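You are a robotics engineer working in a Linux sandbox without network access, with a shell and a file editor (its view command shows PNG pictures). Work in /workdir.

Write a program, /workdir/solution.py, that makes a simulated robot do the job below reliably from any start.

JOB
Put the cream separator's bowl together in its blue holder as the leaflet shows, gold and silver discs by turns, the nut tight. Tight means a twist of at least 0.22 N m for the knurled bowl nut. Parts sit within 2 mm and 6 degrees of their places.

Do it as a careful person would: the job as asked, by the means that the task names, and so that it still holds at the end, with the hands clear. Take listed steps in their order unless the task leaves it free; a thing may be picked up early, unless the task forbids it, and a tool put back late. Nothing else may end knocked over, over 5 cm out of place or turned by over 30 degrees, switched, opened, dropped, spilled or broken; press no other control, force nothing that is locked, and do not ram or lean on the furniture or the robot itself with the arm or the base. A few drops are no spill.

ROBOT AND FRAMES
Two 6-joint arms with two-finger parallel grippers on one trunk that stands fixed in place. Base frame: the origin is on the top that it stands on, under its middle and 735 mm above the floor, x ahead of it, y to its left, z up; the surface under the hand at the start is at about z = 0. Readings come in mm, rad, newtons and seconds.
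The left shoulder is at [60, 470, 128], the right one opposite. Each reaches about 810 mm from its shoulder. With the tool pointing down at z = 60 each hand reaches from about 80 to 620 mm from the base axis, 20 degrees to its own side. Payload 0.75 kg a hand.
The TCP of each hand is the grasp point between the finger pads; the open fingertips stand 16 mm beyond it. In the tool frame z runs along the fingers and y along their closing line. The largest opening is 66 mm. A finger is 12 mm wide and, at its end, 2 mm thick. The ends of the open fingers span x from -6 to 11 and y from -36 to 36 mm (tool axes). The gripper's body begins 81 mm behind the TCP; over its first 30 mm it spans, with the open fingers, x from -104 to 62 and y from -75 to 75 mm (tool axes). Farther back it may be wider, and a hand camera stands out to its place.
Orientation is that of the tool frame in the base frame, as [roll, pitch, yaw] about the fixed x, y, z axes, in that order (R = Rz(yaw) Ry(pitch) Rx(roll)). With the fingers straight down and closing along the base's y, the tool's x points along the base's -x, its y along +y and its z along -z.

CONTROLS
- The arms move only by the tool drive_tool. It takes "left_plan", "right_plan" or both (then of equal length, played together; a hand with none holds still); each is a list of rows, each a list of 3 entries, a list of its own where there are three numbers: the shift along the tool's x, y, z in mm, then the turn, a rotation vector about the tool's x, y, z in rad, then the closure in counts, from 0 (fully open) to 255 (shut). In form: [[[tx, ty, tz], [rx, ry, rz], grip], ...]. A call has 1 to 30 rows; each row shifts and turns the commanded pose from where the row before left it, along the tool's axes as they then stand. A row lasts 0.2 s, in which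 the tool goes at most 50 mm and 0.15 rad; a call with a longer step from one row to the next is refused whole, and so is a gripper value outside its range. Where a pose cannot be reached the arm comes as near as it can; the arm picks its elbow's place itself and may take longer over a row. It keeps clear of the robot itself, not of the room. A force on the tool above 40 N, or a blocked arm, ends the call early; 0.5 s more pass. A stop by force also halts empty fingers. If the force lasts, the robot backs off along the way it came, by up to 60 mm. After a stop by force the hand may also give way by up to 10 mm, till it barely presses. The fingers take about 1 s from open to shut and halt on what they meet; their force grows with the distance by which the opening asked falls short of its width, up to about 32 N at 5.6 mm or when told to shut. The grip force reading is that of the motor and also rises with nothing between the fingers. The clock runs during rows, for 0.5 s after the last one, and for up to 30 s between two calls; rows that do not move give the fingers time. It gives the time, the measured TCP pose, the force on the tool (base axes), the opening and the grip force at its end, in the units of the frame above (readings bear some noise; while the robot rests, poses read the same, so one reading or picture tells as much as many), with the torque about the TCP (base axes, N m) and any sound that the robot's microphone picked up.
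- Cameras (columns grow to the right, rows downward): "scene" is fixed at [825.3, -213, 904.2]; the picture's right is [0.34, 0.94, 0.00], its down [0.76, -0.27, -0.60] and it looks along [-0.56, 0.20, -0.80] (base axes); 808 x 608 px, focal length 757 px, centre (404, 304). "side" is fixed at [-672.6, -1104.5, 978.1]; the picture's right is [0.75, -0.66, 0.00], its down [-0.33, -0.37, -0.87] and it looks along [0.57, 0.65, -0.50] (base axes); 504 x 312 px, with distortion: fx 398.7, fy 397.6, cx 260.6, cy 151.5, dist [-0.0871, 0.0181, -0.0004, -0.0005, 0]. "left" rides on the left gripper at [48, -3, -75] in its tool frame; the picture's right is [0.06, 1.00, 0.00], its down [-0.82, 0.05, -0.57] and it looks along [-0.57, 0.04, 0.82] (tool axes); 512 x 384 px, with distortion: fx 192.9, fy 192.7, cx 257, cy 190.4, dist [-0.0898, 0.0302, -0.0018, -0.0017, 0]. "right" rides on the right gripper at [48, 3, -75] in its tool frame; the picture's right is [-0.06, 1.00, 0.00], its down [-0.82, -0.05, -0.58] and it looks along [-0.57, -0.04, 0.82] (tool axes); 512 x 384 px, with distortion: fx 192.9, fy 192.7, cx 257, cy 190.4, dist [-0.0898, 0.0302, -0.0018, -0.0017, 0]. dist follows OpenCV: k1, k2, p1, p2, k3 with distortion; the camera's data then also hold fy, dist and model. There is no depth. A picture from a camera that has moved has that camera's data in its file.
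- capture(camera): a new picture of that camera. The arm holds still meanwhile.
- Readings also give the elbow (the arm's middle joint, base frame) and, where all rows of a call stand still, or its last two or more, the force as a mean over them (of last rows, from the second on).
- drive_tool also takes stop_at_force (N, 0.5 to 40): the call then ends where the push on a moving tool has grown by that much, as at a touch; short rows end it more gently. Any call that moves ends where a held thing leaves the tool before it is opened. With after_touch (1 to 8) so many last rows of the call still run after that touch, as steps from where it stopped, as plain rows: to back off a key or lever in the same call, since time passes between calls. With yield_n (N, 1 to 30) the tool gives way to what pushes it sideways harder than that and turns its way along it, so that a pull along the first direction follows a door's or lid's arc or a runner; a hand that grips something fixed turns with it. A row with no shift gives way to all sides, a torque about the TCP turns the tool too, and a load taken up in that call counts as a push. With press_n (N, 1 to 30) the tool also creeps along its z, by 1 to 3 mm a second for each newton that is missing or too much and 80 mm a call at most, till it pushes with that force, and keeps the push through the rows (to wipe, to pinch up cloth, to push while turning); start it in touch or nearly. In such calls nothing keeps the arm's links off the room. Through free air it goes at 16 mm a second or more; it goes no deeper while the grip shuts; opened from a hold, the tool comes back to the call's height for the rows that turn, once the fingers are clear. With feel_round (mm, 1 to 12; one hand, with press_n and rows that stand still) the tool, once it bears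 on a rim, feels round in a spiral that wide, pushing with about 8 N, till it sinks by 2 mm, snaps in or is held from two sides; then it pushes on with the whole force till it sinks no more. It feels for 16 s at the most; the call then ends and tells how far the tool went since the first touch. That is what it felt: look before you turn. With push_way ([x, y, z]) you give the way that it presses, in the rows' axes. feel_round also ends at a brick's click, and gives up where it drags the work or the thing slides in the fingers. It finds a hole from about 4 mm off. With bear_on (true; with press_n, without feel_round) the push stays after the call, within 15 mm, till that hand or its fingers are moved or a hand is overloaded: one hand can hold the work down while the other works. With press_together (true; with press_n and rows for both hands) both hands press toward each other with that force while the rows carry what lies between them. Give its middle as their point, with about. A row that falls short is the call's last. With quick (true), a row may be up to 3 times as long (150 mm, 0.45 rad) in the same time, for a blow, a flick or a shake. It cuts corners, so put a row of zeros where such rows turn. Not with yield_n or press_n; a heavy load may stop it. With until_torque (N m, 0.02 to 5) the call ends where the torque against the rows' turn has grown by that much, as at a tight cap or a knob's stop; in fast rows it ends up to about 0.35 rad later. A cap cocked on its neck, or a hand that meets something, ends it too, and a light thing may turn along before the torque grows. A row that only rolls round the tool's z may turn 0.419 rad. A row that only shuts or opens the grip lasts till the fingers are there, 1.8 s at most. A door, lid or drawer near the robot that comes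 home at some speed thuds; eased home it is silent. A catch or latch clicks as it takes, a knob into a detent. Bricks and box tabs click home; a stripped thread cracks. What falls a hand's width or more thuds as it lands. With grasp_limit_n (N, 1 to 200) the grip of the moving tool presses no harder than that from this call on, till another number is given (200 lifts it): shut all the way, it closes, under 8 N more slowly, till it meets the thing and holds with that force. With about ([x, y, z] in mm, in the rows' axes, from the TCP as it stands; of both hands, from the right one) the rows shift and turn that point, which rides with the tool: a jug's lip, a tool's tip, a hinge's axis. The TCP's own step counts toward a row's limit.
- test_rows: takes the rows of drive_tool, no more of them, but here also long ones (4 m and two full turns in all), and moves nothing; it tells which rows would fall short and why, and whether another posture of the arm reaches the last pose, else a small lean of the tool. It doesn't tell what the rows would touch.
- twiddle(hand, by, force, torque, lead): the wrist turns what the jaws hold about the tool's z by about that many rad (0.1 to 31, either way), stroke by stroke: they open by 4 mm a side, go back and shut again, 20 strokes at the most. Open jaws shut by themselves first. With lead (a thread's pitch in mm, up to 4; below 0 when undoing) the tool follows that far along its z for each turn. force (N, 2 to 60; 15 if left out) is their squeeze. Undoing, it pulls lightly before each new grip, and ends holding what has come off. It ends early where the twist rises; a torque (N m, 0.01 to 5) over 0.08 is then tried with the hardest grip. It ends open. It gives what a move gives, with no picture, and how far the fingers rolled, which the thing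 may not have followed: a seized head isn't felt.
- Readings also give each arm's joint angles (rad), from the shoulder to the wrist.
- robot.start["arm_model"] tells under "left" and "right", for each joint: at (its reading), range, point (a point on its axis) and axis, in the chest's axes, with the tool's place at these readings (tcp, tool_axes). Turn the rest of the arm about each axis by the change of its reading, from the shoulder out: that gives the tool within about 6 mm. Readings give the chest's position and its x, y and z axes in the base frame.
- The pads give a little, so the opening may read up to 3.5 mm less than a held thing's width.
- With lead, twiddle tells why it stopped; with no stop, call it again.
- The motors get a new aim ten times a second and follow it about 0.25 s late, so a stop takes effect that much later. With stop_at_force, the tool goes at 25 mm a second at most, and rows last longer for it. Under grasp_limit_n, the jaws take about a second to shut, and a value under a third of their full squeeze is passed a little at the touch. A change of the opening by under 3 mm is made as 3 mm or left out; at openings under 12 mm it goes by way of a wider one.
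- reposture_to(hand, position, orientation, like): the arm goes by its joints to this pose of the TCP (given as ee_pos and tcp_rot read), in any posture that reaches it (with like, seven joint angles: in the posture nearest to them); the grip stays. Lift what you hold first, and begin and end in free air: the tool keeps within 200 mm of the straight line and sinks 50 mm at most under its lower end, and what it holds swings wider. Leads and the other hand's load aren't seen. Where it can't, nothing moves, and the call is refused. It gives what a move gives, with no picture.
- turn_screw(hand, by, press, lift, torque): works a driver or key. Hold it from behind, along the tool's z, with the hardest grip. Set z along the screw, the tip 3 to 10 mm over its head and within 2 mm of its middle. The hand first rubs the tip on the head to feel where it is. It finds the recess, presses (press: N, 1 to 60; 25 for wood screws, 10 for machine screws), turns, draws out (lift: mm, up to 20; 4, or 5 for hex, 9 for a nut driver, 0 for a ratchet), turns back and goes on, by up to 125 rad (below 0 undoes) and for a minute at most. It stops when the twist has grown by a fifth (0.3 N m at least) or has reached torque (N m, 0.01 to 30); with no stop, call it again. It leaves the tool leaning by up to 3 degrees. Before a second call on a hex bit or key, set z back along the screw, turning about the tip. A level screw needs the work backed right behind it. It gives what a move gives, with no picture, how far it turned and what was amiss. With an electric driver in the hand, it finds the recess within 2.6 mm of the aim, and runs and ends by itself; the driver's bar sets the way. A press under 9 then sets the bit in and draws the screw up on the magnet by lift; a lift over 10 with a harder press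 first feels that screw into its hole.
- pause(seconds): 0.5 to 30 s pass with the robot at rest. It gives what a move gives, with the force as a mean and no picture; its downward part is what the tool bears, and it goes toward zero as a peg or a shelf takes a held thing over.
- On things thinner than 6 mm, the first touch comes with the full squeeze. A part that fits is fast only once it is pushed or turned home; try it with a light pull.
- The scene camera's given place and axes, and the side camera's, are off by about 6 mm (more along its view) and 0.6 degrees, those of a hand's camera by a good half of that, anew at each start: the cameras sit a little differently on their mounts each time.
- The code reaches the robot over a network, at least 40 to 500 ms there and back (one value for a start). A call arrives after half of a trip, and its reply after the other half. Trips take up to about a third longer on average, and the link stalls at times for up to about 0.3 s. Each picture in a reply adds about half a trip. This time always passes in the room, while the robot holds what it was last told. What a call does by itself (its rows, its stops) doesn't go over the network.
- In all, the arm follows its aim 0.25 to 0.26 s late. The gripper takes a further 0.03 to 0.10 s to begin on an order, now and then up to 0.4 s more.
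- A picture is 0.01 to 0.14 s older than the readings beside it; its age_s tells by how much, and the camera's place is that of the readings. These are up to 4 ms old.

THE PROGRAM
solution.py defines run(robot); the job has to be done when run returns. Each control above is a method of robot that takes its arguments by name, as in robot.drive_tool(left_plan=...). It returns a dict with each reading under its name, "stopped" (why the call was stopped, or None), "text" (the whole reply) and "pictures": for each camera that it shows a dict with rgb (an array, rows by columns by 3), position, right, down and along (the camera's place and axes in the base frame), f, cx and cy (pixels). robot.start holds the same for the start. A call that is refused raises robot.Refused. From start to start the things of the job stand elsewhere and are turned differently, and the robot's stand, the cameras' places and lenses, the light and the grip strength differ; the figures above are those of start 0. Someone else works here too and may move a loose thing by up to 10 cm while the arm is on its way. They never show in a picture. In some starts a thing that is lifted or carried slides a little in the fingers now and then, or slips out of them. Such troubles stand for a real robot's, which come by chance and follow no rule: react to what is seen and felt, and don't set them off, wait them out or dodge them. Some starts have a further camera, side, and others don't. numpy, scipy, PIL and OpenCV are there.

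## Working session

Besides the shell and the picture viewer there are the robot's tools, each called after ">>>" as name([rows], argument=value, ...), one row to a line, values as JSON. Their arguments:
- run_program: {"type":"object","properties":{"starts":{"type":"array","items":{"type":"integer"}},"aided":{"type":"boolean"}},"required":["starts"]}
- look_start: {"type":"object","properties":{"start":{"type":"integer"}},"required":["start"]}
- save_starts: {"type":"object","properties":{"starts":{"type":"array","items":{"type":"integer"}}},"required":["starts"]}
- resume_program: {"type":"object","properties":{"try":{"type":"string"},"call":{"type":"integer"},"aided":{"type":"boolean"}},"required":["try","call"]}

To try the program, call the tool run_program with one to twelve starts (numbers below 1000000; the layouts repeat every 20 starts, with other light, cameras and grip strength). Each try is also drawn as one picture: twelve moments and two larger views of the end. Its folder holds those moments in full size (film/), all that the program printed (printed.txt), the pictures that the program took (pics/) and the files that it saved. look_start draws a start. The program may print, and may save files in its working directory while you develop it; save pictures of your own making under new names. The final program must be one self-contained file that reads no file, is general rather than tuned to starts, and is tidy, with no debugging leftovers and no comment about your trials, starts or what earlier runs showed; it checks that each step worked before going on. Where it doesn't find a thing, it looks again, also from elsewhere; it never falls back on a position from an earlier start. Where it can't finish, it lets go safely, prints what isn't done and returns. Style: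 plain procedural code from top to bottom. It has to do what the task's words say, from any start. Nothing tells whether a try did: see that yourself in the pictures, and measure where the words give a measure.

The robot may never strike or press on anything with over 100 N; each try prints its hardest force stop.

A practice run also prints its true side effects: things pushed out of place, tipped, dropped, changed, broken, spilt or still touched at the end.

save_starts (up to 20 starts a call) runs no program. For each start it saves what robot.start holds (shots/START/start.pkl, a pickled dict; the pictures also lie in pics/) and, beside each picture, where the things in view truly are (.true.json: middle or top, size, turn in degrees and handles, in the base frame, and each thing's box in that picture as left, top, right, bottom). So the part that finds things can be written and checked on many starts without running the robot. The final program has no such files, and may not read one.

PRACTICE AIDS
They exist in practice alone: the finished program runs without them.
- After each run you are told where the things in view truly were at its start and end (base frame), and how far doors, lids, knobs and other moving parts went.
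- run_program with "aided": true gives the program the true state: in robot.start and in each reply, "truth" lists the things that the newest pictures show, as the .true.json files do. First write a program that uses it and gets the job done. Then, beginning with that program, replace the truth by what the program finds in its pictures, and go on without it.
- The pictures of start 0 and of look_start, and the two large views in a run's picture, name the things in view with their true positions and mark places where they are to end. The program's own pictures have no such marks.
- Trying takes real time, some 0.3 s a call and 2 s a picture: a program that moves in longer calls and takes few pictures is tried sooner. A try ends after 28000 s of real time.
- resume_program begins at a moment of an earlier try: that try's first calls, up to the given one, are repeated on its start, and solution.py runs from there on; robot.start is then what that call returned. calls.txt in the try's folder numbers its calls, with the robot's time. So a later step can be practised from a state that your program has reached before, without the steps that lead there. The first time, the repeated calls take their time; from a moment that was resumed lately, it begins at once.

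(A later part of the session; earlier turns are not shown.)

```bash
cd /workdir; cat dev/parts/a_head.py
```

```text
"""Puts a cream separator's bowl together in its blue holder.

Lengths are in mm. The working frame has its origin on the table top under the holder's socket and
its axes along the parts board. Each arm is calibrated against that board through its hand camera,
and each part is measured in that camera before it is gripped, in the hand, and on its seat.
"""
import cv2
import numpy as np
from scipy.spatial.transform import Rotation

inv = np.linalg.inv
norm = np.linalg.norm
UP = np.array([0.0, 0.0, 1.0])
TOOL_DOWN = np.diag([-1.0, 1.0, -1.0])

# Half sections of the round parts, as (radius, height) from the underside round to the bore.
PROFILES = {
    "spindle": [(0, 11), (32.9, 11), (32.9, 19.1), (24.6, 19.1), (24.6, 23.4), (22.5, 25.1), (5.8, 25.1),
                (5.8, 107.5), (5, 109.2), (0, 109.2)],
    "ring": [(25, 0.7), (30, 0.7), (30, 4.7), (25, 4.7)],
    "distributor": [(6.1, 0), (24.2, 0), (24.2, 3.8), (14, 13.2), (10, 13.2), (10, 58.6), (9.1, 60.4), (6.1, 60.4)],
    "disc": [(15.4, 7.6), (25, 0), (25, 1.6), (15.1, 12.1), (10.3, 12.1), (10.9, 7.6)],
    "top disc": [(15.4, 7.6), (25, 0), (25, 1.9), (14.9, 12), (14.9, 26.1), (10.2, 26.1), (10.9, 7.6)],
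    "hood": [(6.1, 0), (30.5, 0), (30.5, 48.8), (20.1, 58.5), (20.1, 74.7), (6.1, 74.7)],
    "nut": [(5.8, 0), (10, 0), (10, 4), (16.4, 4), (16.4, 17.2), (5.8, 17.2)],
    "peg": [(0, 9), (12, 9), (12, 33), (7.5, 33), (7.5, 42), (0, 42)],
}
# The corners of a profile whose circles show as clear edges, and those by which a part is sought.
CREASES = {"spindle": (1, 2, 3, 4, 8), "ring": (1, 2, 3), "distributor": (2, 4, 6, 7), "disc": (2, 3, 4),
           "top disc": (2, 3, 4, 5), "hood": (1, 2, 3, 4, 5), "nut": (3, 4, 5)}
UNDERSIDE_CREASES = {"disc": (0, 1, 5), "top disc": (0, 1, 6), "nut": (0, 1), "distributor": (1,)}
MARKS = {"ring": [(2, 3)], "top disc": [(2, 4, 5)], "spindle": [(2, 4)], "hood": [(4, 5)], "disc": [(2, 3, 4)],
         "distributor": [(2,), (6, 7)], "nut": [(4, 5)]}
FACES = {"ring": (2, 3), "top disc": (2, 3), "spindle": (2, 3), "hood": (4, 5), "disc": (2, 3),
         "distributor": (2, 3), "nut": (4, 5)}
NAMES = {("ring", "red"): "ring", ("top disc", "blue"): "top disc", ("spindle", "silver"): "spindle",
         ("hood", "silver"): "hood", ("disc", "gold"): "gold disc", ("disc", "silver"): "silver disc",
         ("distributor", "silver"): "distributor", ("nut", "gold"): "nut", ("nut", "silver"): "nut"}
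KINDS = {name: kind for (kind, _), name in NAMES.items()}
STANDING_HEIGHTS = {"ring": (19.0, 9.0), "top disc": (26.0, 9.0), "disc": (26.0, 9.0)}
# How far from upright a part can come to lie: propped on something, on its side, or upside down.
TOPPLED_LEANS = {"spindle": (0.47, 1.87), "ring": (0.55,), "distributor": (1.81,), "disc": (0.7, 0.95, 2.65, np.pi),
                 "top disc": (0.7, 0.95, 1.97, 2.7, np.pi), "hood": (1.57, 1.94), "nut": (0.55, 1.57, np.pi)}
TOPPLED, UPSIDE_DOWN, CLEAR_FIT = 0.45, 2.4, 0.68
# The leans at which a part is let go, and the tilts of a grip by which one that is upside down can be turned over.
RELEASE_LEANS, TURNING_TILTS = (0.0, 0.35, 0.7, 0.9, 1.05, 1.16), (2.16, 2.24)

# How a part is held: the height on it, its width there, the place on the pads (tool x and z), the squeeze.
GRIPS = {"spindle": (72, 12, 3.5, 6, 30), "ring": (2.7, 28, 3.5, 11.5, 8), "distributor": (45, 20, 3.5, 9, 20),
         "disc": (1, 50, 3.5, 12.5, 15), "top disc": (21, 30, 3.5, 11, 20), "hood": (68, 40, 3.5, 10, 25),
         "nut": (11.5, 33, 0.0, 8.5, 25)}
UPSIDE_DOWN_GRIPS = {"top disc": GRIPS["disc"], "nut": (6.5, 33, 3.5, 12, 25)}
MOST_TILTS = {"nut": 0.01, "ring": 0.33}
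# The leaflet's steps: the part, and the height of its seat over the spindle's foot.
STEPS = [("spindle", 0.0), ("ring", 19.0), ("distributor", 24.7)]
STEPS += [(("gold disc", "silver disc")[k % 2], 30.2 + 4.47 * k) for k in range(8)]
STEPS += [("top disc", 66.0), ("hood", 23.8), ("nut", 98.5)]
# Heights over the spindle's foot: where a part first comes near something, and where it meets its fit.
ENTRIES = {"spindle": (11, 11), "ring": (95, 30), "distributor": (109, 109), "disc": (100, 76.5),
           "top disc": (100, 76.5), "hood": (70, 40), "nut": (109, 109)}
MOUTHS = {"disc": 9.0, "top disc": 9.0, "hood": 69.0}
FOOT_HALF, FOOT_HEIGHT, FOOT_CHAMFER, SPINDLE_STEP = 12.0, 11.0, 1.5, 25.1
# The nut: where it meets its thread, the wrist's stroke, the fingers' place and opening, the twists in N m.
THREAD_START, STROKE, NUT_OFFSET, NUT_RISE, NUT_CLEARANCE = 108.5, 5.3, 1.0, 2.5, 52.0
SNUG_TWIST, TIGHT_TWIST, AIMED_TWIST = 0.14, 0.22, 0.34

# The parts board, the holder on it, and the slope behind it where the leaflet stands.
BOARD_TOP, SOCKET_TOP = 9.0, 39.0
BOARD_MIDDLE, BOARD_HALF = np.array([10.0, 0.0]), np.array([150.0, 440.0])
HOLDER_OUTLINES = [(55, 70, 23.5), (52, 67, 27.2), (26.5, 26.5, 39.2), (14.4, 14.4, 39.2)]
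HOLDER_BLOCKS = HOLDER_OUTLINES[:3]
# The board's pegs, rails and nests: middle, half size and top.
RAILS = (80, -275, 36, 15, 19)
PEGS = [(x, y) for x in (-85, 5, 95) for y in (170, 255, 340)]
FIXTURES = [RAILS, (-50, -310, 4, 4, 17), (80, -170, 16.5, 16.5, 17)] + [(x, y, 11, 11, 42) for x, y in PEGS]
LEAFLET_FOOT, LEAFLET_SLOPE, LEAFLET_HALF, TRUNK_HALF = 190.0, 0.36, 240.0, 45.0
# Where an arm looks for the holder, in the base frame: x, the distance from the middle, the heading.
FIRST_LOOKS = [(355, 170, 0.0), (330, 200, -0.6), (290, 170, 0.9), (370, 260, -0.3)]
# Where an arm looks over its side of the board: x, the distance from the middle, the heading.
SURVEYS = [[(130, 240, 0.2), (60, 330, 0.0), (0, 200, 0.0), (-70, 320, 0.0), (-120, 200, -0.1)],
           [(100, 400, 0.5), (100, 150, 0.6), (-20, 130, 1.0), (-130, 110, 0.9), (-130, 280, -1.0), (20, 330, -1.2)],
           [(-40, 350, -2.0), (-70, 320, 2.7), (-100, 200, 2.7), (-110, 100, 2.3)]]

# Corners of a shut finger in the tool frame: both ends of its tip, its inner edge, its outer edge.
FINGER = np.array([[8.4, 0.5, 16.9], [-1.2, 0.0, 15.6], [-20.1, 5.3, -35.1], [16.1, 19.5, -23.8]])
FINGER_OUTLINE = np.array([[8.4, 0.5, 16.9], [15, 17, -19], [15, 90, -19], [-30, 90, -60], [-30, 8, -62],
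                           [-1.2, 0.0, 15.6]])
# Boxes round a shut finger and round the gripper's body, each by two opposite corners.
FINGER_BOXES = np.array([[[-6, 0, 6], [11, 5, 16.5]], [[-10, 0, -8], [13, 12, 6]], [[-18, 0, -26], [17, 22, -8]],
                         [[-26, 0, -44], [25, 30, -26]], [[-30, 0, -81], [25, 42, -44]]])
BODY_BOXES = np.array([[[-104, -75, -111], [62, 75, -81]], [[-115, -80, -240], [70, 80, -111]],
                       [[35, -20, -81], [62, 20, -65]]])
FULL_OPENING, FINGERTIP, PAD_GIVE = 66.0, 16.3, 0.6

JOINTS = [0, 1, 3, 4, 5, 6]
# How far each joint trails its aim, and the least turn that is worth asking of it.
JOINT_PLAY = np.array([5.5, 10, 7, 1.5, 2, 4]) / 1000
JOINT_STILL = np.array([0.3, 0.3, 0.4, 0.8, 0.8, 3]) / 1000
TRAVEL_HEIGHT = 150.0
# What is unknown about an arm: its joints' zeros, its stand's place and its camera's place.
ARM_SPREAD = np.array([0.025, 0.012, 0.015, 0.045, 0.04, 0.045, 20, 20, 4, 0.005, 0.005, 0.04,
                       2.5, 2.5, 4.5, 0.006, 0.006, 0.006])
SIGHT_SPREAD = np.array([0.2, 0.2, 0.2, 0.001, 0.001, 0.001])


class Failure(Exception):
    """The job cannot be finished."""


class Trouble(Failure):
    """A step has gone amiss, and may be tried again."""


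# ---------------------------------------------------------------- poses

def turn(vector):
    return cv2.Rodrigues(np.asarray(vector, float))[0]


def turn_of(matrix):
    return Rotation.from_matrix(matrix).as_rotvec()


def pose(place, axes=np.eye(3)):
    result = np.eye(4)
    result[:3, :3], result[:3, 3] = axes, place
    return result


def squared(axes):
    u, _, vt = np.linalg.svd(np.asarray(axes, float))
    return u @ vt


def twist(six):
    return pose(six[:3], turn(six[3:]))


def twist_of(frame):
    return np.r_[frame[:3, 3], turn_of(frame[:3, :3])]


def carry(frame, points):
    return points @ frame[:3, :3].T + frame[:3, 3]


def lean_of(frame):
    return np.arccos(np.clip(frame[2, 2], -1, 1))


def turn_between(a, b):
    axis = np.cross(a, b)
    return turn(axis / max(norm(axis), 1e-9) * np.arctan2(norm(axis), a @ b))


def hand_axes(heading, tilt):
    """Fingers down and leaning by tilt toward the heading, the camera on the other side."""
    return turn(heading * UP) @ turn([0, -tilt, 0]) @ TOOL_DOWN


def heading_of(hand):
    return np.arctan2(-hand[0, 1], hand[1, 1])


def raised(frame, height):
    return pose(height * UP) @ frame


def wrapped(angle, period=2 * np.pi):
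    return (angle + period / 2) % period - period / 2


def slopes(function, at, step=1e-3):
    base = function(at)
    return base, np.stack([(function(at + step * e) - base) / step for e in np.eye(len(at))], -1)


# ---------------------------------------------------------------- the arms' geometry

def given_camera(pic):
    return pose(pic["position"], squared(np.array([pic["right"], pic["down"], pic["along"]]).T))


def given_tool(reply, name):
    return pose(reply[name + "_ee_pos"], Rotation.from_euler("xyz", reply[name + "_tcp_rot"]).as_matrix())


def make_arm(start, name):
    model = start["arm_model"][name]
    chest = np.array([0, 0, start["chest position"][2]])
    axes = np.array(model["axis"])[JOINTS]
    mount = inv(given_tool(start, name)) @ given_camera(start["pictures"][name])
    arm = {"name": name, "at": np.array(model["at"])[JOINTS], "range": np.array(model["range"])[JOINTS],
           "axis": axes / norm(axes, axis=1)[:, None], "point": np.array(model["point"])[JOINTS] + chest,
           "home": pose(model["tcp"] + chest, squared(np.array(model["tool_axes"]).T)),
           "mount": mount, "mount_errors": [], "lens": mount, "stand": np.eye(4), "shift": np.eye(4),
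           "errors": np.zeros(len(ARM_SPREAD)), "doubt": np.eye(len(ARM_SPREAD)), "sights": [],
           "q": np.array(model["at"])[JOINTS], "lag": np.zeros(6), "play": JOINT_PLAY.copy(),
           "grip": 0, "held": None}
    take_readings(arm, start)
    return arm


def forward(arm, q):
    """The tool's pose as the robot reckons it, and how it changes with each joint."""
    frame, axes, points = np.eye(4), [], []
    for axis, point, angle in zip(arm["axis"], arm["point"], q - arm["at"]):
        axes.append(frame[:3, :3] @ axis)
        points.append(carry(frame, point))
        swing = turn(axis * angle)
        frame = frame @ pose(point - swing @ point, swing)
    frame = frame @ arm["home"]
    return frame, np.vstack([np.cross(axes, frame[:3, 3] - np.array(points)).T, np.array(axes).T])


def inverse(arm, goal, q):
    weights = np.array([1, 1, 1, 200, 200, 200.0])
    for _ in range(40):
        frame, jacobian = forward(arm, q)
        miss = weights * np.r_[goal[:3, 3] - frame[:3, 3], turn_of(goal[:3, :3] @ frame[:3, :3].T)]
        if norm(miss) < 0.005:
            return q
        jacobian = jacobian * weights[:, None]
        step = np.linalg.solve(jacobian.T @ jacobian + np.eye(6), jacobian.T @ miss)
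        q = q + step * min(1, 0.4 / np.abs(step).max())
    return None


def refine(arm, tool, angles):
    """Sets the arm's joint angles by the tool's pose, which is read more finely than they are."""
    refined = inverse(arm, tool, angles)
    arm["q"] = angles if refined is None else refined


def take_readings(arm, reply):
    arm["read"] = given_tool(reply, arm["name"])
    arm["width"], arm["push"] = reply[arm["name"] + "_width"], reply[arm["name"] + "_ft_force"][2]
    bias = twist(np.mean(arm["mount_errors"], axis=0)) if arm["mount_errors"] else np.eye(4)
    refine(arm, arm["read"] @ bias, np.array(reply[arm["name"] + "_joint angles"])[JOINTS])


def camera_at(arm, q, errors):
    e = errors * ARM_SPREAD
    return twist(e[6:12]) @ arm["stand"] @ forward(arm, q + e[:6])[0] @ arm["mount"] @ twist(e[12:])


def hand_at(arm, q=None):
    """Where the hand truly is, now or at these joint readings."""
    return arm["shift"] @ camera_at(arm, arm["q"] if q is None else q, arm["errors"]) @ inv(arm["lens"])


def with_calm_wrist(arm, q):
    """A nearly straight wrist would spin to lean the hand sideways, so it gives up that lean and keeps the place."""
    roll = wrapped(q[3], np.pi) * np.clip((abs(q[4] * np.cos(q[3])) - 0.15) / 0.25, 0, 1)
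    if abs(roll - q[3]) < 1e-6:
        return q
    place = forward(arm, q)[0][:3, 3]
    q = np.r_[q[:3], roll, q[4] * np.cos(q[3] - roll), wrapped(q[5] + q[3] - roll)]
    for _ in range(3):
        frame, jacobian = forward(arm, q)
        q[:3] += np.linalg.solve(jacobian[:3, :3], place - frame[:3, 3])
    return q


def joints_for(arm, hand, q, least_bend=0.25):
    """The joint readings at which the hand truly has this pose, or None if it is out of reach."""
    e = arm["errors"] * ARM_SPREAD
    camera = inv(arm["shift"] @ twist(e[6:12]) @ arm["stand"]) @ hand @ arm["lens"]
    q = inverse(arm, camera @ inv(arm["mount"] @ twist(e[12:])), q + e[:6])
    if q is None:
        return None
    q = with_calm_wrist(arm, q) - e[:6]
    inside = np.all(q > arm["range"][:, 0] + 0.05) and np.all(q < arm["range"][:, 1] - 0.05)
    return q if inside and q[2] > least_bend else None


def shoulder_of(arm):
    return carry(twist((arm["errors"] * ARM_SPREAD)[6:12]) @ arm["stand"], arm["point"][1])


def heading_to(arm, place):
    way = place[:2] - shoulder_of(arm)[:2]
    return np.arctan2(way[1], way[0])


def posture_for(arm, hand):
    """Like joints_for, from a plain posture that points at the pose, and with some bend of the elbow to spare."""
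    heading = heading_to(arm, hand[:3, 3])
    roll = wrapped(heading_of(hand) - heading)
    sign = arm["axis"][0, 2]
    return joints_for(arm, hand, np.array([sign * heading, 0.3, 1.2, 0.0, 1.5, -sign * roll]), 0.42)
```

```bash
cd /workdir; cat dev/parts/e_find.py; cat dev/parts/d_look.py; cat dev/parts/z_dev.py
```

```text
# ---------------------------------------------------------------- finding parts

def best_match(pics, kind, near, frames, things=None):
    """The one of these poses at which the part matches the pictures best, and its score. All are near one pose."""
    totals, counts = 0, 20
    for pic in pics:
        eye = pic["pose"][:3, 3]
        edges = part_edges(kind, near, eye)
        total, count = scan(pic, edges if things is None else unhidden(edges, near, eye, things), frames, 1.2)
        totals, counts = totals + total, counts + count
    scores = totals / np.maximum(counts, 0.8 * counts.max())
    return frames[scores.argmax()], scores.max()


def fit_part(pics, kind, guess, things, shift, lean, reaches=(4, 3, 2, 2, 1.5, 1.5)):
    """Fits a part that is expected within about this shift and lean of the guess."""
    middle = pose(carry(guess, height_of(kind) / 2 * UP))
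    spread = np.r_[np.ones(3) * shift, np.ones(3) * lean]

    def placed(u):
        return middle @ twist(u * spread) @ inv(middle) @ guess

    def edges_seen(frame, eye):
        return unhidden(part_edges(kind, frame, eye), frame, eye, things)

    u, _, support, count = fit(pics, edges_seen, placed, np.zeros(6), reaches)
    return placed(u), support if count > 30 else 0.0


def colour_of(pics, kind, frame, things):
    """How red and how yellow a part's upper face is, against the grey of the board."""
    (r0, z0), (r1, z1) = (PROFILES[kind][k] for k in (FACES[kind] if lean_of(frame) < UPSIDE_DOWN else (0, 1)))
    face = np.vstack([circle(r0 + t * (r1 - r0), z0 + t * (z1 - z0)) for t in (0.35, 0.65)])
    board = np.c_[grid(span(140, 20), span(430, 20)) + BOARD_MIDDLE, np.full(15 * 43, BOARD_TOP)]
    tints = []
    for pic in pics:
        eye, logs = pic["pose"][:3, 3], []
        for points in (carry(frame, unhidden(face, frame, eye, things + [(kind, frame)])[:, :3]), board):
            pixels, _, clear = in_picture(pic, carry(inv(pic["pose"]), points), UP)
            if clear.sum() > 8:
                logs.append(np.log(sample(pic["rgb"], pixels[clear]) + 10.0))
        if len(logs) == 2:
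            tints.append(np.median(-np.diff(logs[0]), axis=0) - np.median(-np.diff(logs[1]), axis=0))
    if not tints:
        return None
    red, yellow = np.median(tints, axis=0)
    return red, yellow


def name_of(pics, kind, frame, things):
    """What a part of this shape is called, by its colour; None if no part has that colour."""
    if kind in ("spindle", "distributor", "hood") and lean_of(frame) > 1:
        return kind
    colour = colour_of(pics, kind, frame, things)
    if colour is None:
        return None
    red, yellow = colour
    shade = "blue" if red < -0.2 else "red" if red > 0.25 + yellow / 2 else "gold" if yellow > 0.3 else "silver"
    return NAMES.get((kind, shade))


def in_the_open(places, things):
    """Which places lie on or beside the board, but not in the holder or in one of the things."""
    free = np.all(np.abs(places[:, :2] - BOARD_MIDDLE) < BOARD_HALF + 170, axis=1)
    free &= np.any(np.abs(places[:, :2]) > HOLDER_BLOCKS[-1][:2], axis=1)
    free &= (places[:, 0] < LEAFLET_FOOT - 10) | (np.abs(places[:, 1]) > LEAFLET_HALF - 20)
    for kind, frame in things:
        free &= norm(places[:, :2] - frame[:2, 3], axis=1) > radius_of(kind)
    return free


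def likely_places(pic, kind, marks, things):
    """Where one picture may show these circles of an upright part: the match and the part's place."""
    edges = np.vstack([circle(*PROFILES[kind][k])[::2] for k in marks])
    pixels, top = 2 * np.argwhere(pic["clear"][::2, ::2])[:, ::-1], edges[:, 2].max()
    places = np.vstack([on_plane(pic, pixels, height + top) - top * UP
                        for height in STANDING_HEIGHTS.get(kind, (BOARD_TOP,))])
    places = places[in_the_open(places, things) & (norm(places - pic["pose"][:3, 3], axis=1) < 440)]
    if not len(places):
        return []
    totals, counts = scan(pic, edges, shifted(np.eye(4), places), 1.0)
    scores, best = totals / np.maximum(counts, 0.8 * len(edges)), []
    while len(best) < (9 if kind == "disc" else 4) and scores.max() > 0.3:
        best.append((scores.max(), places[scores.argmax()], top))
        scores[norm(places[:, :2] - best[-1][1][:2], axis=1) < 20] = -1
    return best


def best_views(pics, point, radius=0.0):
    """The nearest pictures that show a point and so much round it."""
    points = point + circle(radius, 0.0)[:, :3]
    showing = [pic for pic in pics if in_picture(pic, carry(inv(pic["pose"]), points), UP)[2].mean() > 0.8]
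    return sorted(showing, key=lambda pic: norm(pic["pose"][:3, 3] - point))[:3]


def likely_lean(pics, kind, place, pivot):
    """The pose of a part that stands here and may lean about a point at this height on its axis."""
    middle = pose(place + pivot * UP)
    leans = grid(span(0.36, 0.06), span(0.36, 0.06), [0.0])
    leans = np.array([middle @ pose(np.zeros(3), turn(lean)) @ pose(-pivot * UP) for lean in leans])
    frames = np.vstack([pose(drop * UP) @ leans for drop in (0, -4, -9)])
    scores = sum(scan(pic, part_edges(kind, pose(place), pic["pose"][:3, 3]), frames, 1.5)[0] for pic in pics)
    return frames[np.argmax(scores)]


def middle_of(kind, frame):
    return carry(frame, height_of(kind) / 2 * UP)


def can_rest(kind, frame, things):
    """Whether a part can be at this pose: on the floor or on a fixture, and not inside another thing."""
    points, middle = carry(frame, skin(kind)), middle_of(kind, frame)
    apart = all(norm((middle - middle_of(other, place))[:2]) > radius_of(other) + 0.6 * radius_of(kind)
                for other, place in things)
    on_fixture = any(is_over(fixture, middle, 10.0) and points[:, 2].min() < fixture[4] + 5 for fixture in FIXTURES)
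    return apart and floor_gap(points, 3.0) > -5 and (floor_gap(points, -3.0) < 6 or on_fixture)


def confirm(views, kind, guesses, things):
    """A list of the one part that is found near the best of these guesses, or an empty list."""
    frame, support = max((fit_part(views, kind, guess, things, 5.0, 0.06) for guess in guesses),
                         key=lambda result: result[1])
    name = name_of(views, kind, frame, things)
    support -= 0.12 / len(views) + 0.2 * min(lean_of(frame), 0.25)
    if name and support > 0.5 and can_rest(kind, frame, things):
        return [{"name": name, "kind": kind, "frame": frame, "support": support, "seated": False}]
    return []


def standing_parts(pics, kind, things):
    """Fits of an upright part of this shape, wherever the pictures may show one besides the things."""
    places = [found for pic in pics for marks in MARKS[kind] for found in likely_places(pic, kind, marks, things)]
    tried, fits = [], []
    for _, place, pivot in sorted(places, key=lambda found: -found[0]):
        views = best_views(pics, place + pivot * UP)
        if views and all(norm(place + pivot * UP - other) > 4 for other in tried):
            tried.append(place + pivot * UP)
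            fits += confirm(views, kind, [pose(place), likely_lean(views, kind, place, pivot)], things)
    return fits


def toppled_poses(kind):
    """The poses in which a toppled part lies on a floor at the origin."""
    size, frames = max(radius_of(kind), height_of(kind) / 2), []
    for lean in TOPPLED_LEANS[kind]:
        for way in np.linspace(0, 2 * np.pi, 1 + int(1.1 * size * np.sin(lean)), endpoint=False):
            frame = pose(np.zeros(3), turn(way * UP) @ turn([0, lean, 0]))
            frames.append(pose(-np.r_[middle_of(kind, frame)[:2], carry(frame, skin(kind))[:, 2].min()]) @ frame)
    return frames


def toppled_parts(pics, kind, things, near, distance):
    """Fits of a toppled part of this shape, sought tile by tile outward from a place till one is clear."""
    tiles = np.r_[near[:2], 0] + grid(span(distance, 66), span(distance, 66), [0.0])
    tiles = tiles[np.all(np.abs(tiles[:, :2] - BOARD_MIDDLE) < BOARD_HALF + 200, axis=1)]
    shifts, poses, fits = grid(span(35, 3), span(35, 3), [0.0]), toppled_poses(kind), []
    for tile in sorted(tiles, key=lambda tile: norm(tile[:2] - near[:2])):
        views, places = best_views(pics, tile + 25 * UP, 45.0), tile + shifts
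        places = places[in_the_open(places, things)]
        if views and len(places):
            places[:, 2] = floor_under(places)
            matches = [best_match(views[:2], kind, pose(tile) @ frame, shifted(frame, places)) for frame in poses]
            for frame, _ in sorted(matches, key=lambda match: -match[1])[:4]:
                fits += confirm(views, kind, [frame], things)
        if any(part["support"] > CLEAR_FIT for part in fits):
            break
    return fits


def missing_names(cell, kind):
    missing = [name for name, _ in STEPS if KINDS[name] == kind]
    for part in cell["parts"]:
        if part["name"] in missing:
            missing.remove(part["name"])
    return missing


def best_first(fits):
    """The fits from the best down, but for those that show the same thing as a better one."""
    kept = []
    for part in sorted(fits, key=lambda part: -part["support"]):
        middle = middle_of(part["kind"], part["frame"])
        if all(norm((middle - middle_of(other["kind"], other["frame"]))[:2]) > 35 for other in kept):
            kept.append(part)
    return kept


def strayed_parts(pics, kind, things, near, distance):
    """Fits of a part that may stand anywhere or lie toppled within this distance of a place, the best first."""
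    fits = best_first(standing_parts(pics, kind, things))
    if fits and fits[0]["support"] > CLEAR_FIT:
        near, distance = fits[0]["frame"][:3, 3], 0.0
    return best_first(fits + toppled_parts(pics, kind, things, near, distance))


def take_stock(cell, pics, kind):
    """Adds the standing parts of this shape that the pictures show, up to the number that the bowl has."""
    if missing_names(cell, kind):
        for part in best_first(standing_parts(pics, kind, things_in(cell))):
            if part["name"] in missing_names(cell, kind):
                cell["parts"].append(part)


def levelled(frame):
    """The nearest pose that is upright or upside down."""
    return pose(frame[:3, 3], turn_between(frame[:3, 2], np.copysign(UP, frame[2, 2])) @ frame[:3, :3])


def plainest(fits):
    """The first of these fits that is about as good as the best."""
    best = max(support for _, support in fits)
    return next(result for result in fits if result[1] > best - 0.04)


def measure(cell, part, pics, shift):
    """Measures a standing part anew. Gives False if it is not there."""
    kind, things, guess = part["kind"], things_in(cell, part), part["frame"]
    reaches = (8, 6, 4, 3, 2, 1.5, 1.5) if shift > 2 else (3, 2, 1.5, 1.5)
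    shifts = grid(span(2.5 * shift, 1.2), span(2.5 * shift, 1.2), [0.0])
    moved, _ = best_match(pics, kind, guess, shifted(guess, shifts), things)
    loose = plainest([fit_part(pics, kind, guess, things, shift, 0.08, reaches),
                      fit_part(pics, kind, moved, things, shift, 0.08)])
    fits = [fit_part(pics, kind, levelled(start), things, shift, 0.001, reaches) for start in (guess, loose[0])]
    frame, support = plainest(fits + [loose])
    part["support"] = support
    if support < 0.55:
        return False
    part["frame"] = frame
    return True


# ---------------------------------------------------------------- looking

def view_of(arm, shot):
    """A hand camera's picture, with the camera where the arm's calibration puts it."""
    tool = given_camera(shot) @ inv(arm["mount"])
    arm["mount_errors"].append(twist_of(inv(arm["read"]) @ tool))
    refine(arm, tool, arm["q"])
    outlines = [project(shot, carry(inv(arm["lens"]), finger_points(FINGER_OUTLINE, arm["width"], side)))
                for side in (-1, 1)]
    return prepare(shot, camera_at(arm, arm["q"], arm["errors"]), outlines)


def take_bearing(cell, arm, pic):
    """Corrects the picture's pose, and the arm's calibration, by the board and the holder in it."""
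    if arm["held"]:
        arm["held"]["frame"] = pic["pose"] @ inv(arm["lens"]) @ arm["held"]["in hand"]
    found = find_camera(arm, pic, things_in(cell))
    arm["shift"] = np.eye(4)
    if found:
        pic["pose"] = found[0]
        if not arm["held"] and len(arm["sights"]) < 24:
            arm["sights"].append((arm["q"], *found))
            calibrate(arm)
        arm["shift"] = pic["pose"] @ inv(camera_at(arm, arm["q"], arm["errors"]))
    return found is not None


def capture(cell, arm):
    return cell["robot"].capture(camera=arm["name"])["pictures"][arm["name"]]


def look(cell, arm):
    pic = view_of(arm, capture(cell, arm))
    take_bearing(cell, arm, pic)
    return dict(pic, q=arm["q"])


def blue_patches(shot):
    """The middles of blue patches that may be the holder, in the base frame, for several degrees of blueness."""
    red, green, blue = np.moveaxis(cv2.GaussianBlur(shot["rgb"].astype(np.float32), (0, 0), 1.5) + 10, 2, 0)
    middles = []
    for excess in (0.3, 0.15, 0.5, 0.07, 0.03):
        mask = (blue > (1 + excess) * red) & (blue > (1 + excess / 3) * green)
        count, labels = cv2.connectedComponents(mask.astype(np.uint8))
        for label in np.flatnonzero(np.bincount(labels.ravel(), minlength=count)[1:] > 300) + 1:
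            points = on_plane(dict(shot, pose=given_camera(shot)), np.argwhere(labels == label)[:, ::-1], 25.0)
            middle, size, _ = cv2.minAreaRect(points[:, :2].astype(np.float32))
            is_new = all(norm(np.subtract(middle, other[:2])) > 6 for other in middles)
            if 70 < min(size) and max(size) < 220 and norm(middle) < 520 and is_new:
                middles.append(np.r_[middle, 0])
    return middles


def find_holder(cell, arm):
    """Ties the arm to the working frame. Gives False if the holder is not in view."""
    shot = capture(cell, arm)
    for middle in blue_patches(shot):
        arm["stand"] = pose(-middle)
        if take_bearing(cell, arm, view_of(arm, shot)):
            return True
    arm["stand"] = np.eye(4)
    return False


def get_bearings(cell, arm):
    """Finds the fingers and the holder in the arm's camera."""
    locate_fingers(arm, [cell["robot"].start["pictures"][arm["name"]]])
    side = np.sign(arm["point"][1, 1])
    for x, y, heading in FIRST_LOOKS:
        posture = posture_for(arm, pose([x, side * y, 255], hand_axes(-side * heading, 0.0)))
        drive(cell, arm, list(np.linspace(arm["q"], posture, 8)[1:]), 40.0)
        if find_holder(cell, arm):
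            return
    raise Trouble(f"the holder was not found by the {arm['name']} camera")


def study_holder(cell, arm, lift):
    """Looks at the holder from several sides, which calibrates the arm where it matters most."""
    heading, pics = heading_to(arm, np.zeros(3)), []
    for back, height, roll, tilt in [(60, 200, 0.0, 0.25), (50, 165, 0.7, 0.3), (110, 165, -0.1, 0.55),
                                     (40, 165, -0.7, 0.3)]:
        place = turn(heading * UP) @ [-back, 0, height + lift]
        travel(cell, arm, within_reach(arm, pose(place, hand_axes(heading + roll, tilt))))
        pics.append(look(cell, arm))
    return pics


def survey(cell, arm, places):
    """Pictures of the arm's side of the board from these places: x, distance from the middle, heading."""
    side, pics = np.sign(arm["point"][1, 1]), []
    for x, y, heading in places:
        travel(cell, arm, within_reach(arm, pose([x, side * y, 210], hand_axes(-side * heading, 0.0))))
        pics.append(look(cell, arm))
    return pics


def note(*a):
    print(*[np.round(x, 3) if isinstance(x, (float, np.ndarray)) else x for x in a])


def keep(name, what):
    import pickle
    pickle.dump(what, open(name + ".pkl", "wb"))


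def truth(cell):
    robot=cell['robot']
    if not robot.log[0][2].get('truth'): return
    H=cell.setdefault('H',np.array(([t['centre'] for t in robot.log[0][2]['truth'] if 'holder' in t['name']] or [[0,0,0]])[0])*[1,1,0])
    T=[l[2]['truth'] for l in robot.log if l[2].get('truth')][-1]
    T=sorted([t for t in T if 'separ' not in t['name'] and norm((np.array(t['centre'])-H)[:2])<60],key=lambda t:t['foot_top_z'][0])
    print('   TRUE #%d'%(len(robot.log)-1),' '.join('%s(%d,%d) %d-%d t%d'%(t['name'].split()[-2][:3]+t['name'].split()[-1][:3],*(np.array(t['centre'])-H)[:2],*t['foot_top_z'],t['tilt']) for t in T))


def checkpoint(cell, name):
    n=len(cell['robot'].log)-1;k=cell['k']=cell.get('k',-1)+1
    keep('cell%d'%k,({a:b for a,b in cell.items() if a!='robot'},n));print('=====',k,name,'#',n)
```

```bash
cd /workdir; cat dev/o.sh dev/res.py dev/full.py; grep -n "" runs/046_start172/printed.txt | sed -n '1,400p' | cut -c1-200 | awk 'NR>120' | head -150
```

```text
#!/bin/sh
# compact view of out.txt: sink steps joined on one line
python3 - "$@" <<'P'
import sys,re
L=open('/workdir/runs/%s/out.txt'%sys.argv[1]).read().split('\n');steps=len(sys.argv)>2 and sys.argv[2]=='s';buf=[]
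for l in L:
    l=re.sub(r' +',' ',l).replace('[ ','[').replace(' ]',']');l=re.sub(r'(\.\d\d)\d+',r'\1',l)
    if l.startswith(' . '):
        v=[float(x) for x in re.findall(r'-?[\d.]+',l[3:])];buf.append('%.1f,%.1f,%.0f'%tuple(v[:3]));continue
    if buf and steps: print('    ',' '.join(buf))
    buf=[]
    print(l[:400])
P
"""python3 dev/res.py RUN K : writes solution.py that resumes RUN before step K; prints the call number"""
import sys,pickle
run,k=sys.argv[1],int(sys.argv[2])
sys.path.insert(0,'/workdir/dev')
cell,n=pickle.load(open(f'/workdir/runs/{run}/cell{k}.pkl','rb'))
n+=cell.get('n0',0)
open('/workdir/solution.py','w').write(f'''import sys; sys.path.insert(0,'/workdir/dev')
import wrap,pickle
from core import *
def body(robot):
    cell,n=pickle.load(open('/workdir/runs/{run}/cell{k}.pkl','rb'));cell['robot']=robot;cell['k']={k}-1;cell['n0']={n}
    for j,p in enumerate([p for p in cell['parts'] if p['seated']]):
        if p['kind']!='nut': p['frame']=raised(cell['axis'],min([s for m,s in STEPS if m==p['name']],key=lambda s:abs(s+28-p['frame'][2,3])))
    part=[p for p in cell['parts'] if p['name']=='nut'];part=part and part[0];seat=STEPS[-1][1]
    try:
        for name,seat in STEPS[{k}:{sys.argv[3] if len(sys.argv)>3 else 99}]:
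            checkpoint(cell,name);part=add_part(cell,name,seat)
        if {len(sys.argv)<=3}: checkpoint(cell,'tighten');print('TIGHT',tighten(cell,part,seat))
    except Trouble as t: print('Stopped',t)
    stand_clear(cell)
def run(robot): wrap.main(robot,body)
''')
print(run,n)
import sys; sys.path.insert(0,'/workdir/dev')
import wrap,core
def run(robot): wrap.main(robot,core.run)
```

```bash
cd /workdir; sh dev/o.sh 046_start172 | awk '/===== 7/{f=1} f' | head -150; ls runs/046_start172 runs/046_start172/pics | head -30
```

```text
===== 7 gold disc # 378
pick gold disc left -0.58 0.16 [94.98 255.15 26.11] 0.0
 shake [-1. 0.4 -0.2] [5.65 4.84 5.53] 57.7
 near [-1.66 0.55 -1.47]
 at [1.49 -0.34 1.69]
 shake [0.5 0.6 -0.1] [2.04 2.39 -0.27] 49.0
 down 85.5 [-0.44 -0.22 1.] 0.00
 down 77.5 [-0.12 0.05 0.49] 0.00
 down 68.5 [-0.8 1.32 0.31] 0.02
 down 48.58 [0.01 0.69 -6.83] 0.03
 shake [-2.8 4.5 -0.49] [-0.83 29.92 23.94] 65.8
sits False gold disc [0. 0. 0.] 0.0 0.27
sits True silver disc [-0.25 0.24 -4.38] 0.0 0.59
Trying again: the gold disc is not on its seat.
pick gold disc left 0.39 0.16 [-2.23 -1.58 98.43] 0.37
 shake [-0.6 0.5 4.] [3.87 2.15 30.01] 58.4
 near [-1.54 -0.07 4.42]
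 shake [-0. 0. 0.1] [0.9 0.17 7.] 66.0
pick gold disc left 0.39 0.16 [-2.13 -1.63 97.96] 0.36
 shake [-2.5 3.1 -0.51] [5.53 8.96 12.26] 57.0
 near [-2.68 -2.86 0.32]
 shake [0.1 -0.5 1.6] [1.55 2.27 3.33] 66.0
Trying again: the gold disc is not where it was.
found gold disc [149.31 162.23 31.85] 0.94 0.68
pick gold disc left -0.58 0.16 [-85.33 339.98 25.98] 0.0
 shake [-0.5 0.1 -0.2] [2.22 9.94 5.91] 57.7
 near [-1.74 0.72 -0.04]
 at [1.82 -0.35 0.3]
 shake [-0.3 0.1 0.] [1.32 1.46 2.73] 49.0
 down 85.5 [-0.37 -0.1 -0.02] 0.00
 down 77.5 [0.12 -0.87 -0.04] 0.00
 down 68.5 [-0.24 -0.18 -0.01] 0.00
 down 48.58 [-1.31 1.96 -0.88] 0.02
 shake [-2.3 4. -0.59] [4.75 22.07 19.45] 66.0
sits True gold disc [-0.36 0.32 4.36] 0.0 0.95
sits True gold disc [-0.17 -0.02 3.94] 0.0 0.93
Trying again: the gold disc is not on its seat.
pick gold disc left -0.98 0.16 [-0.48 0.41 80.46] 0.0
 shake [-0.3 0.9 -1.] [-4.05 0.27 8.11] 57.7
 near [-1.21 -0.45 -1.19]
 at [0.2 -1.1 1.36]
 shake [-0.1 0.4 0.1] [-0.91 -0.94 1.19] 49.2
 down 85.5 [-0.31 0.16 -0.33] 0.02
 down 77.5 [-0.18 -0.6 0.17] 0.02
 down 68.5 [0.2 -0.93 -0.16] 0.02
 down 48.58 [-1.48 1.38 -1.94] 0.05
 shake [-2.9 5.39 0.71] [5.25 27.82 24.56] 66.0
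sits True gold disc [-0.11 0.28 4.29] 0.0 0.95
sits True gold disc [0.02 0.04 4.02] 0.0 0.93
Trying again: the gold disc is not on its seat.
pick gold disc left -0.98 0.16 [-0.22 0.37 80.56] 0.0
 shake [-0.1 -0. -0.4] [-3.17 4.27 -4.25] 57.0
 near [-0.61 -0.56 -2.13]
 at [-0.31 -0.55 2.2]
 shake [-0.3 -0.1 -0.2] [-0.73 1.18 -2.41] 49.2
 down 85.5 [0.98 -0.88 1.66] 0.00
 down 77.5 [-0.55 0.06 -0.59] 0.00
 down 68.5 [-0.66 -0.05 -0.4] 0.00
 down 48.58 [-1.58 1.46 -1.81] 0.03
 shake [-3.4 5.2 -0.49] [5.46 23.18 21.3] 66.0
sits True gold disc [-0.6 1.17 4.31] 0.0 0.94
sits True gold disc [-0.49 0.89 4.03] 0.0 0.94
Trying again: the gold disc is not on its seat.
pick gold disc left -0.98 0.16 [-0.77 1.21 80.53] 0.0
 shake [-0.4 0.8 -2.] [-5.98 -2.32 17.98] 57.0
 near [-0.79 0.34 -2.08]
 at [0.55 -0.2 2.17]
 shake [1.2 -0.7 -0.] [-1.64 -4.73 6.18] 49.2
 down 85.5 [0.09 -0.37 0.7] 0.01
 down 77.5 [0.26 0.4 0.51] 0.01
 down 68.5 [0.23 0.07 0.19] 0.02
 down 48.58 [-1. 1.89 -0.59] 0.04
 shake [-2.1 3.8 -0.39] [2.56 19.79 24.57] 66.0
sits True gold disc [-0.86 0.94 4.3] 0.0 0.96
sits True gold disc [-0.76 0.75 4.07] 0.0 0.93
Trying again: the gold disc is not on its seat.
pick gold disc left -0.98 0.16 [-1.02 1.09 80.62] 0.0
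 shake [-0.2 0.6 -2.] [-4.62 4.27 -4.07] 57.7
 near [-1.44 -1.44 -1.38]
 at [-0.51 -1.79 1.61]
 shake [-0.4 0.4 -1.3] [-1.12 0.54 -6.59] 49.0
 down 85.5 [0.96 0.37 1.47] 0.00
 down 77.5 [-0.27 -0.78 2.12] 0.00
 down 68.5 [-0.28 -0.5 0.2] 0.00
 down 48.58 [-1.72 1.6 -0.12] 0.02
 shake [-2.7 2.7 -0.99] [6.16 11.79 29.39] 66.0
sits True gold disc [-0.48 0.27 4.33] 0.0 0.96
sits True gold disc [-0.34 0.08 4.08] 0.0 0.94
Trying again: the gold disc is not on its seat.
Stopped: the gold disc could not be set on. Not done: set the gold disc on, set the silver disc on, set the gold disc on, set the silver disc on, set the top disc on, set the hood on, set the nut on, tighten the nut.

runs/046_start172:
calls.txt
cell0.pkl
cell1.pkl
cell2.pkl
cell3.pkl
cell4.pkl
cell5.pkl
cell6.pkl
cell7.pkl
film
film.png
log.pkl
out.txt
pics
printed.txt
solution.py

runs/046_start172/pics:
000_left.json
000_left.png
000_right.json
000_right.png
000_scene.json
000_scene.png
000_side.json
000_side.png
002_left.json
002_left.png
004_right.json
```

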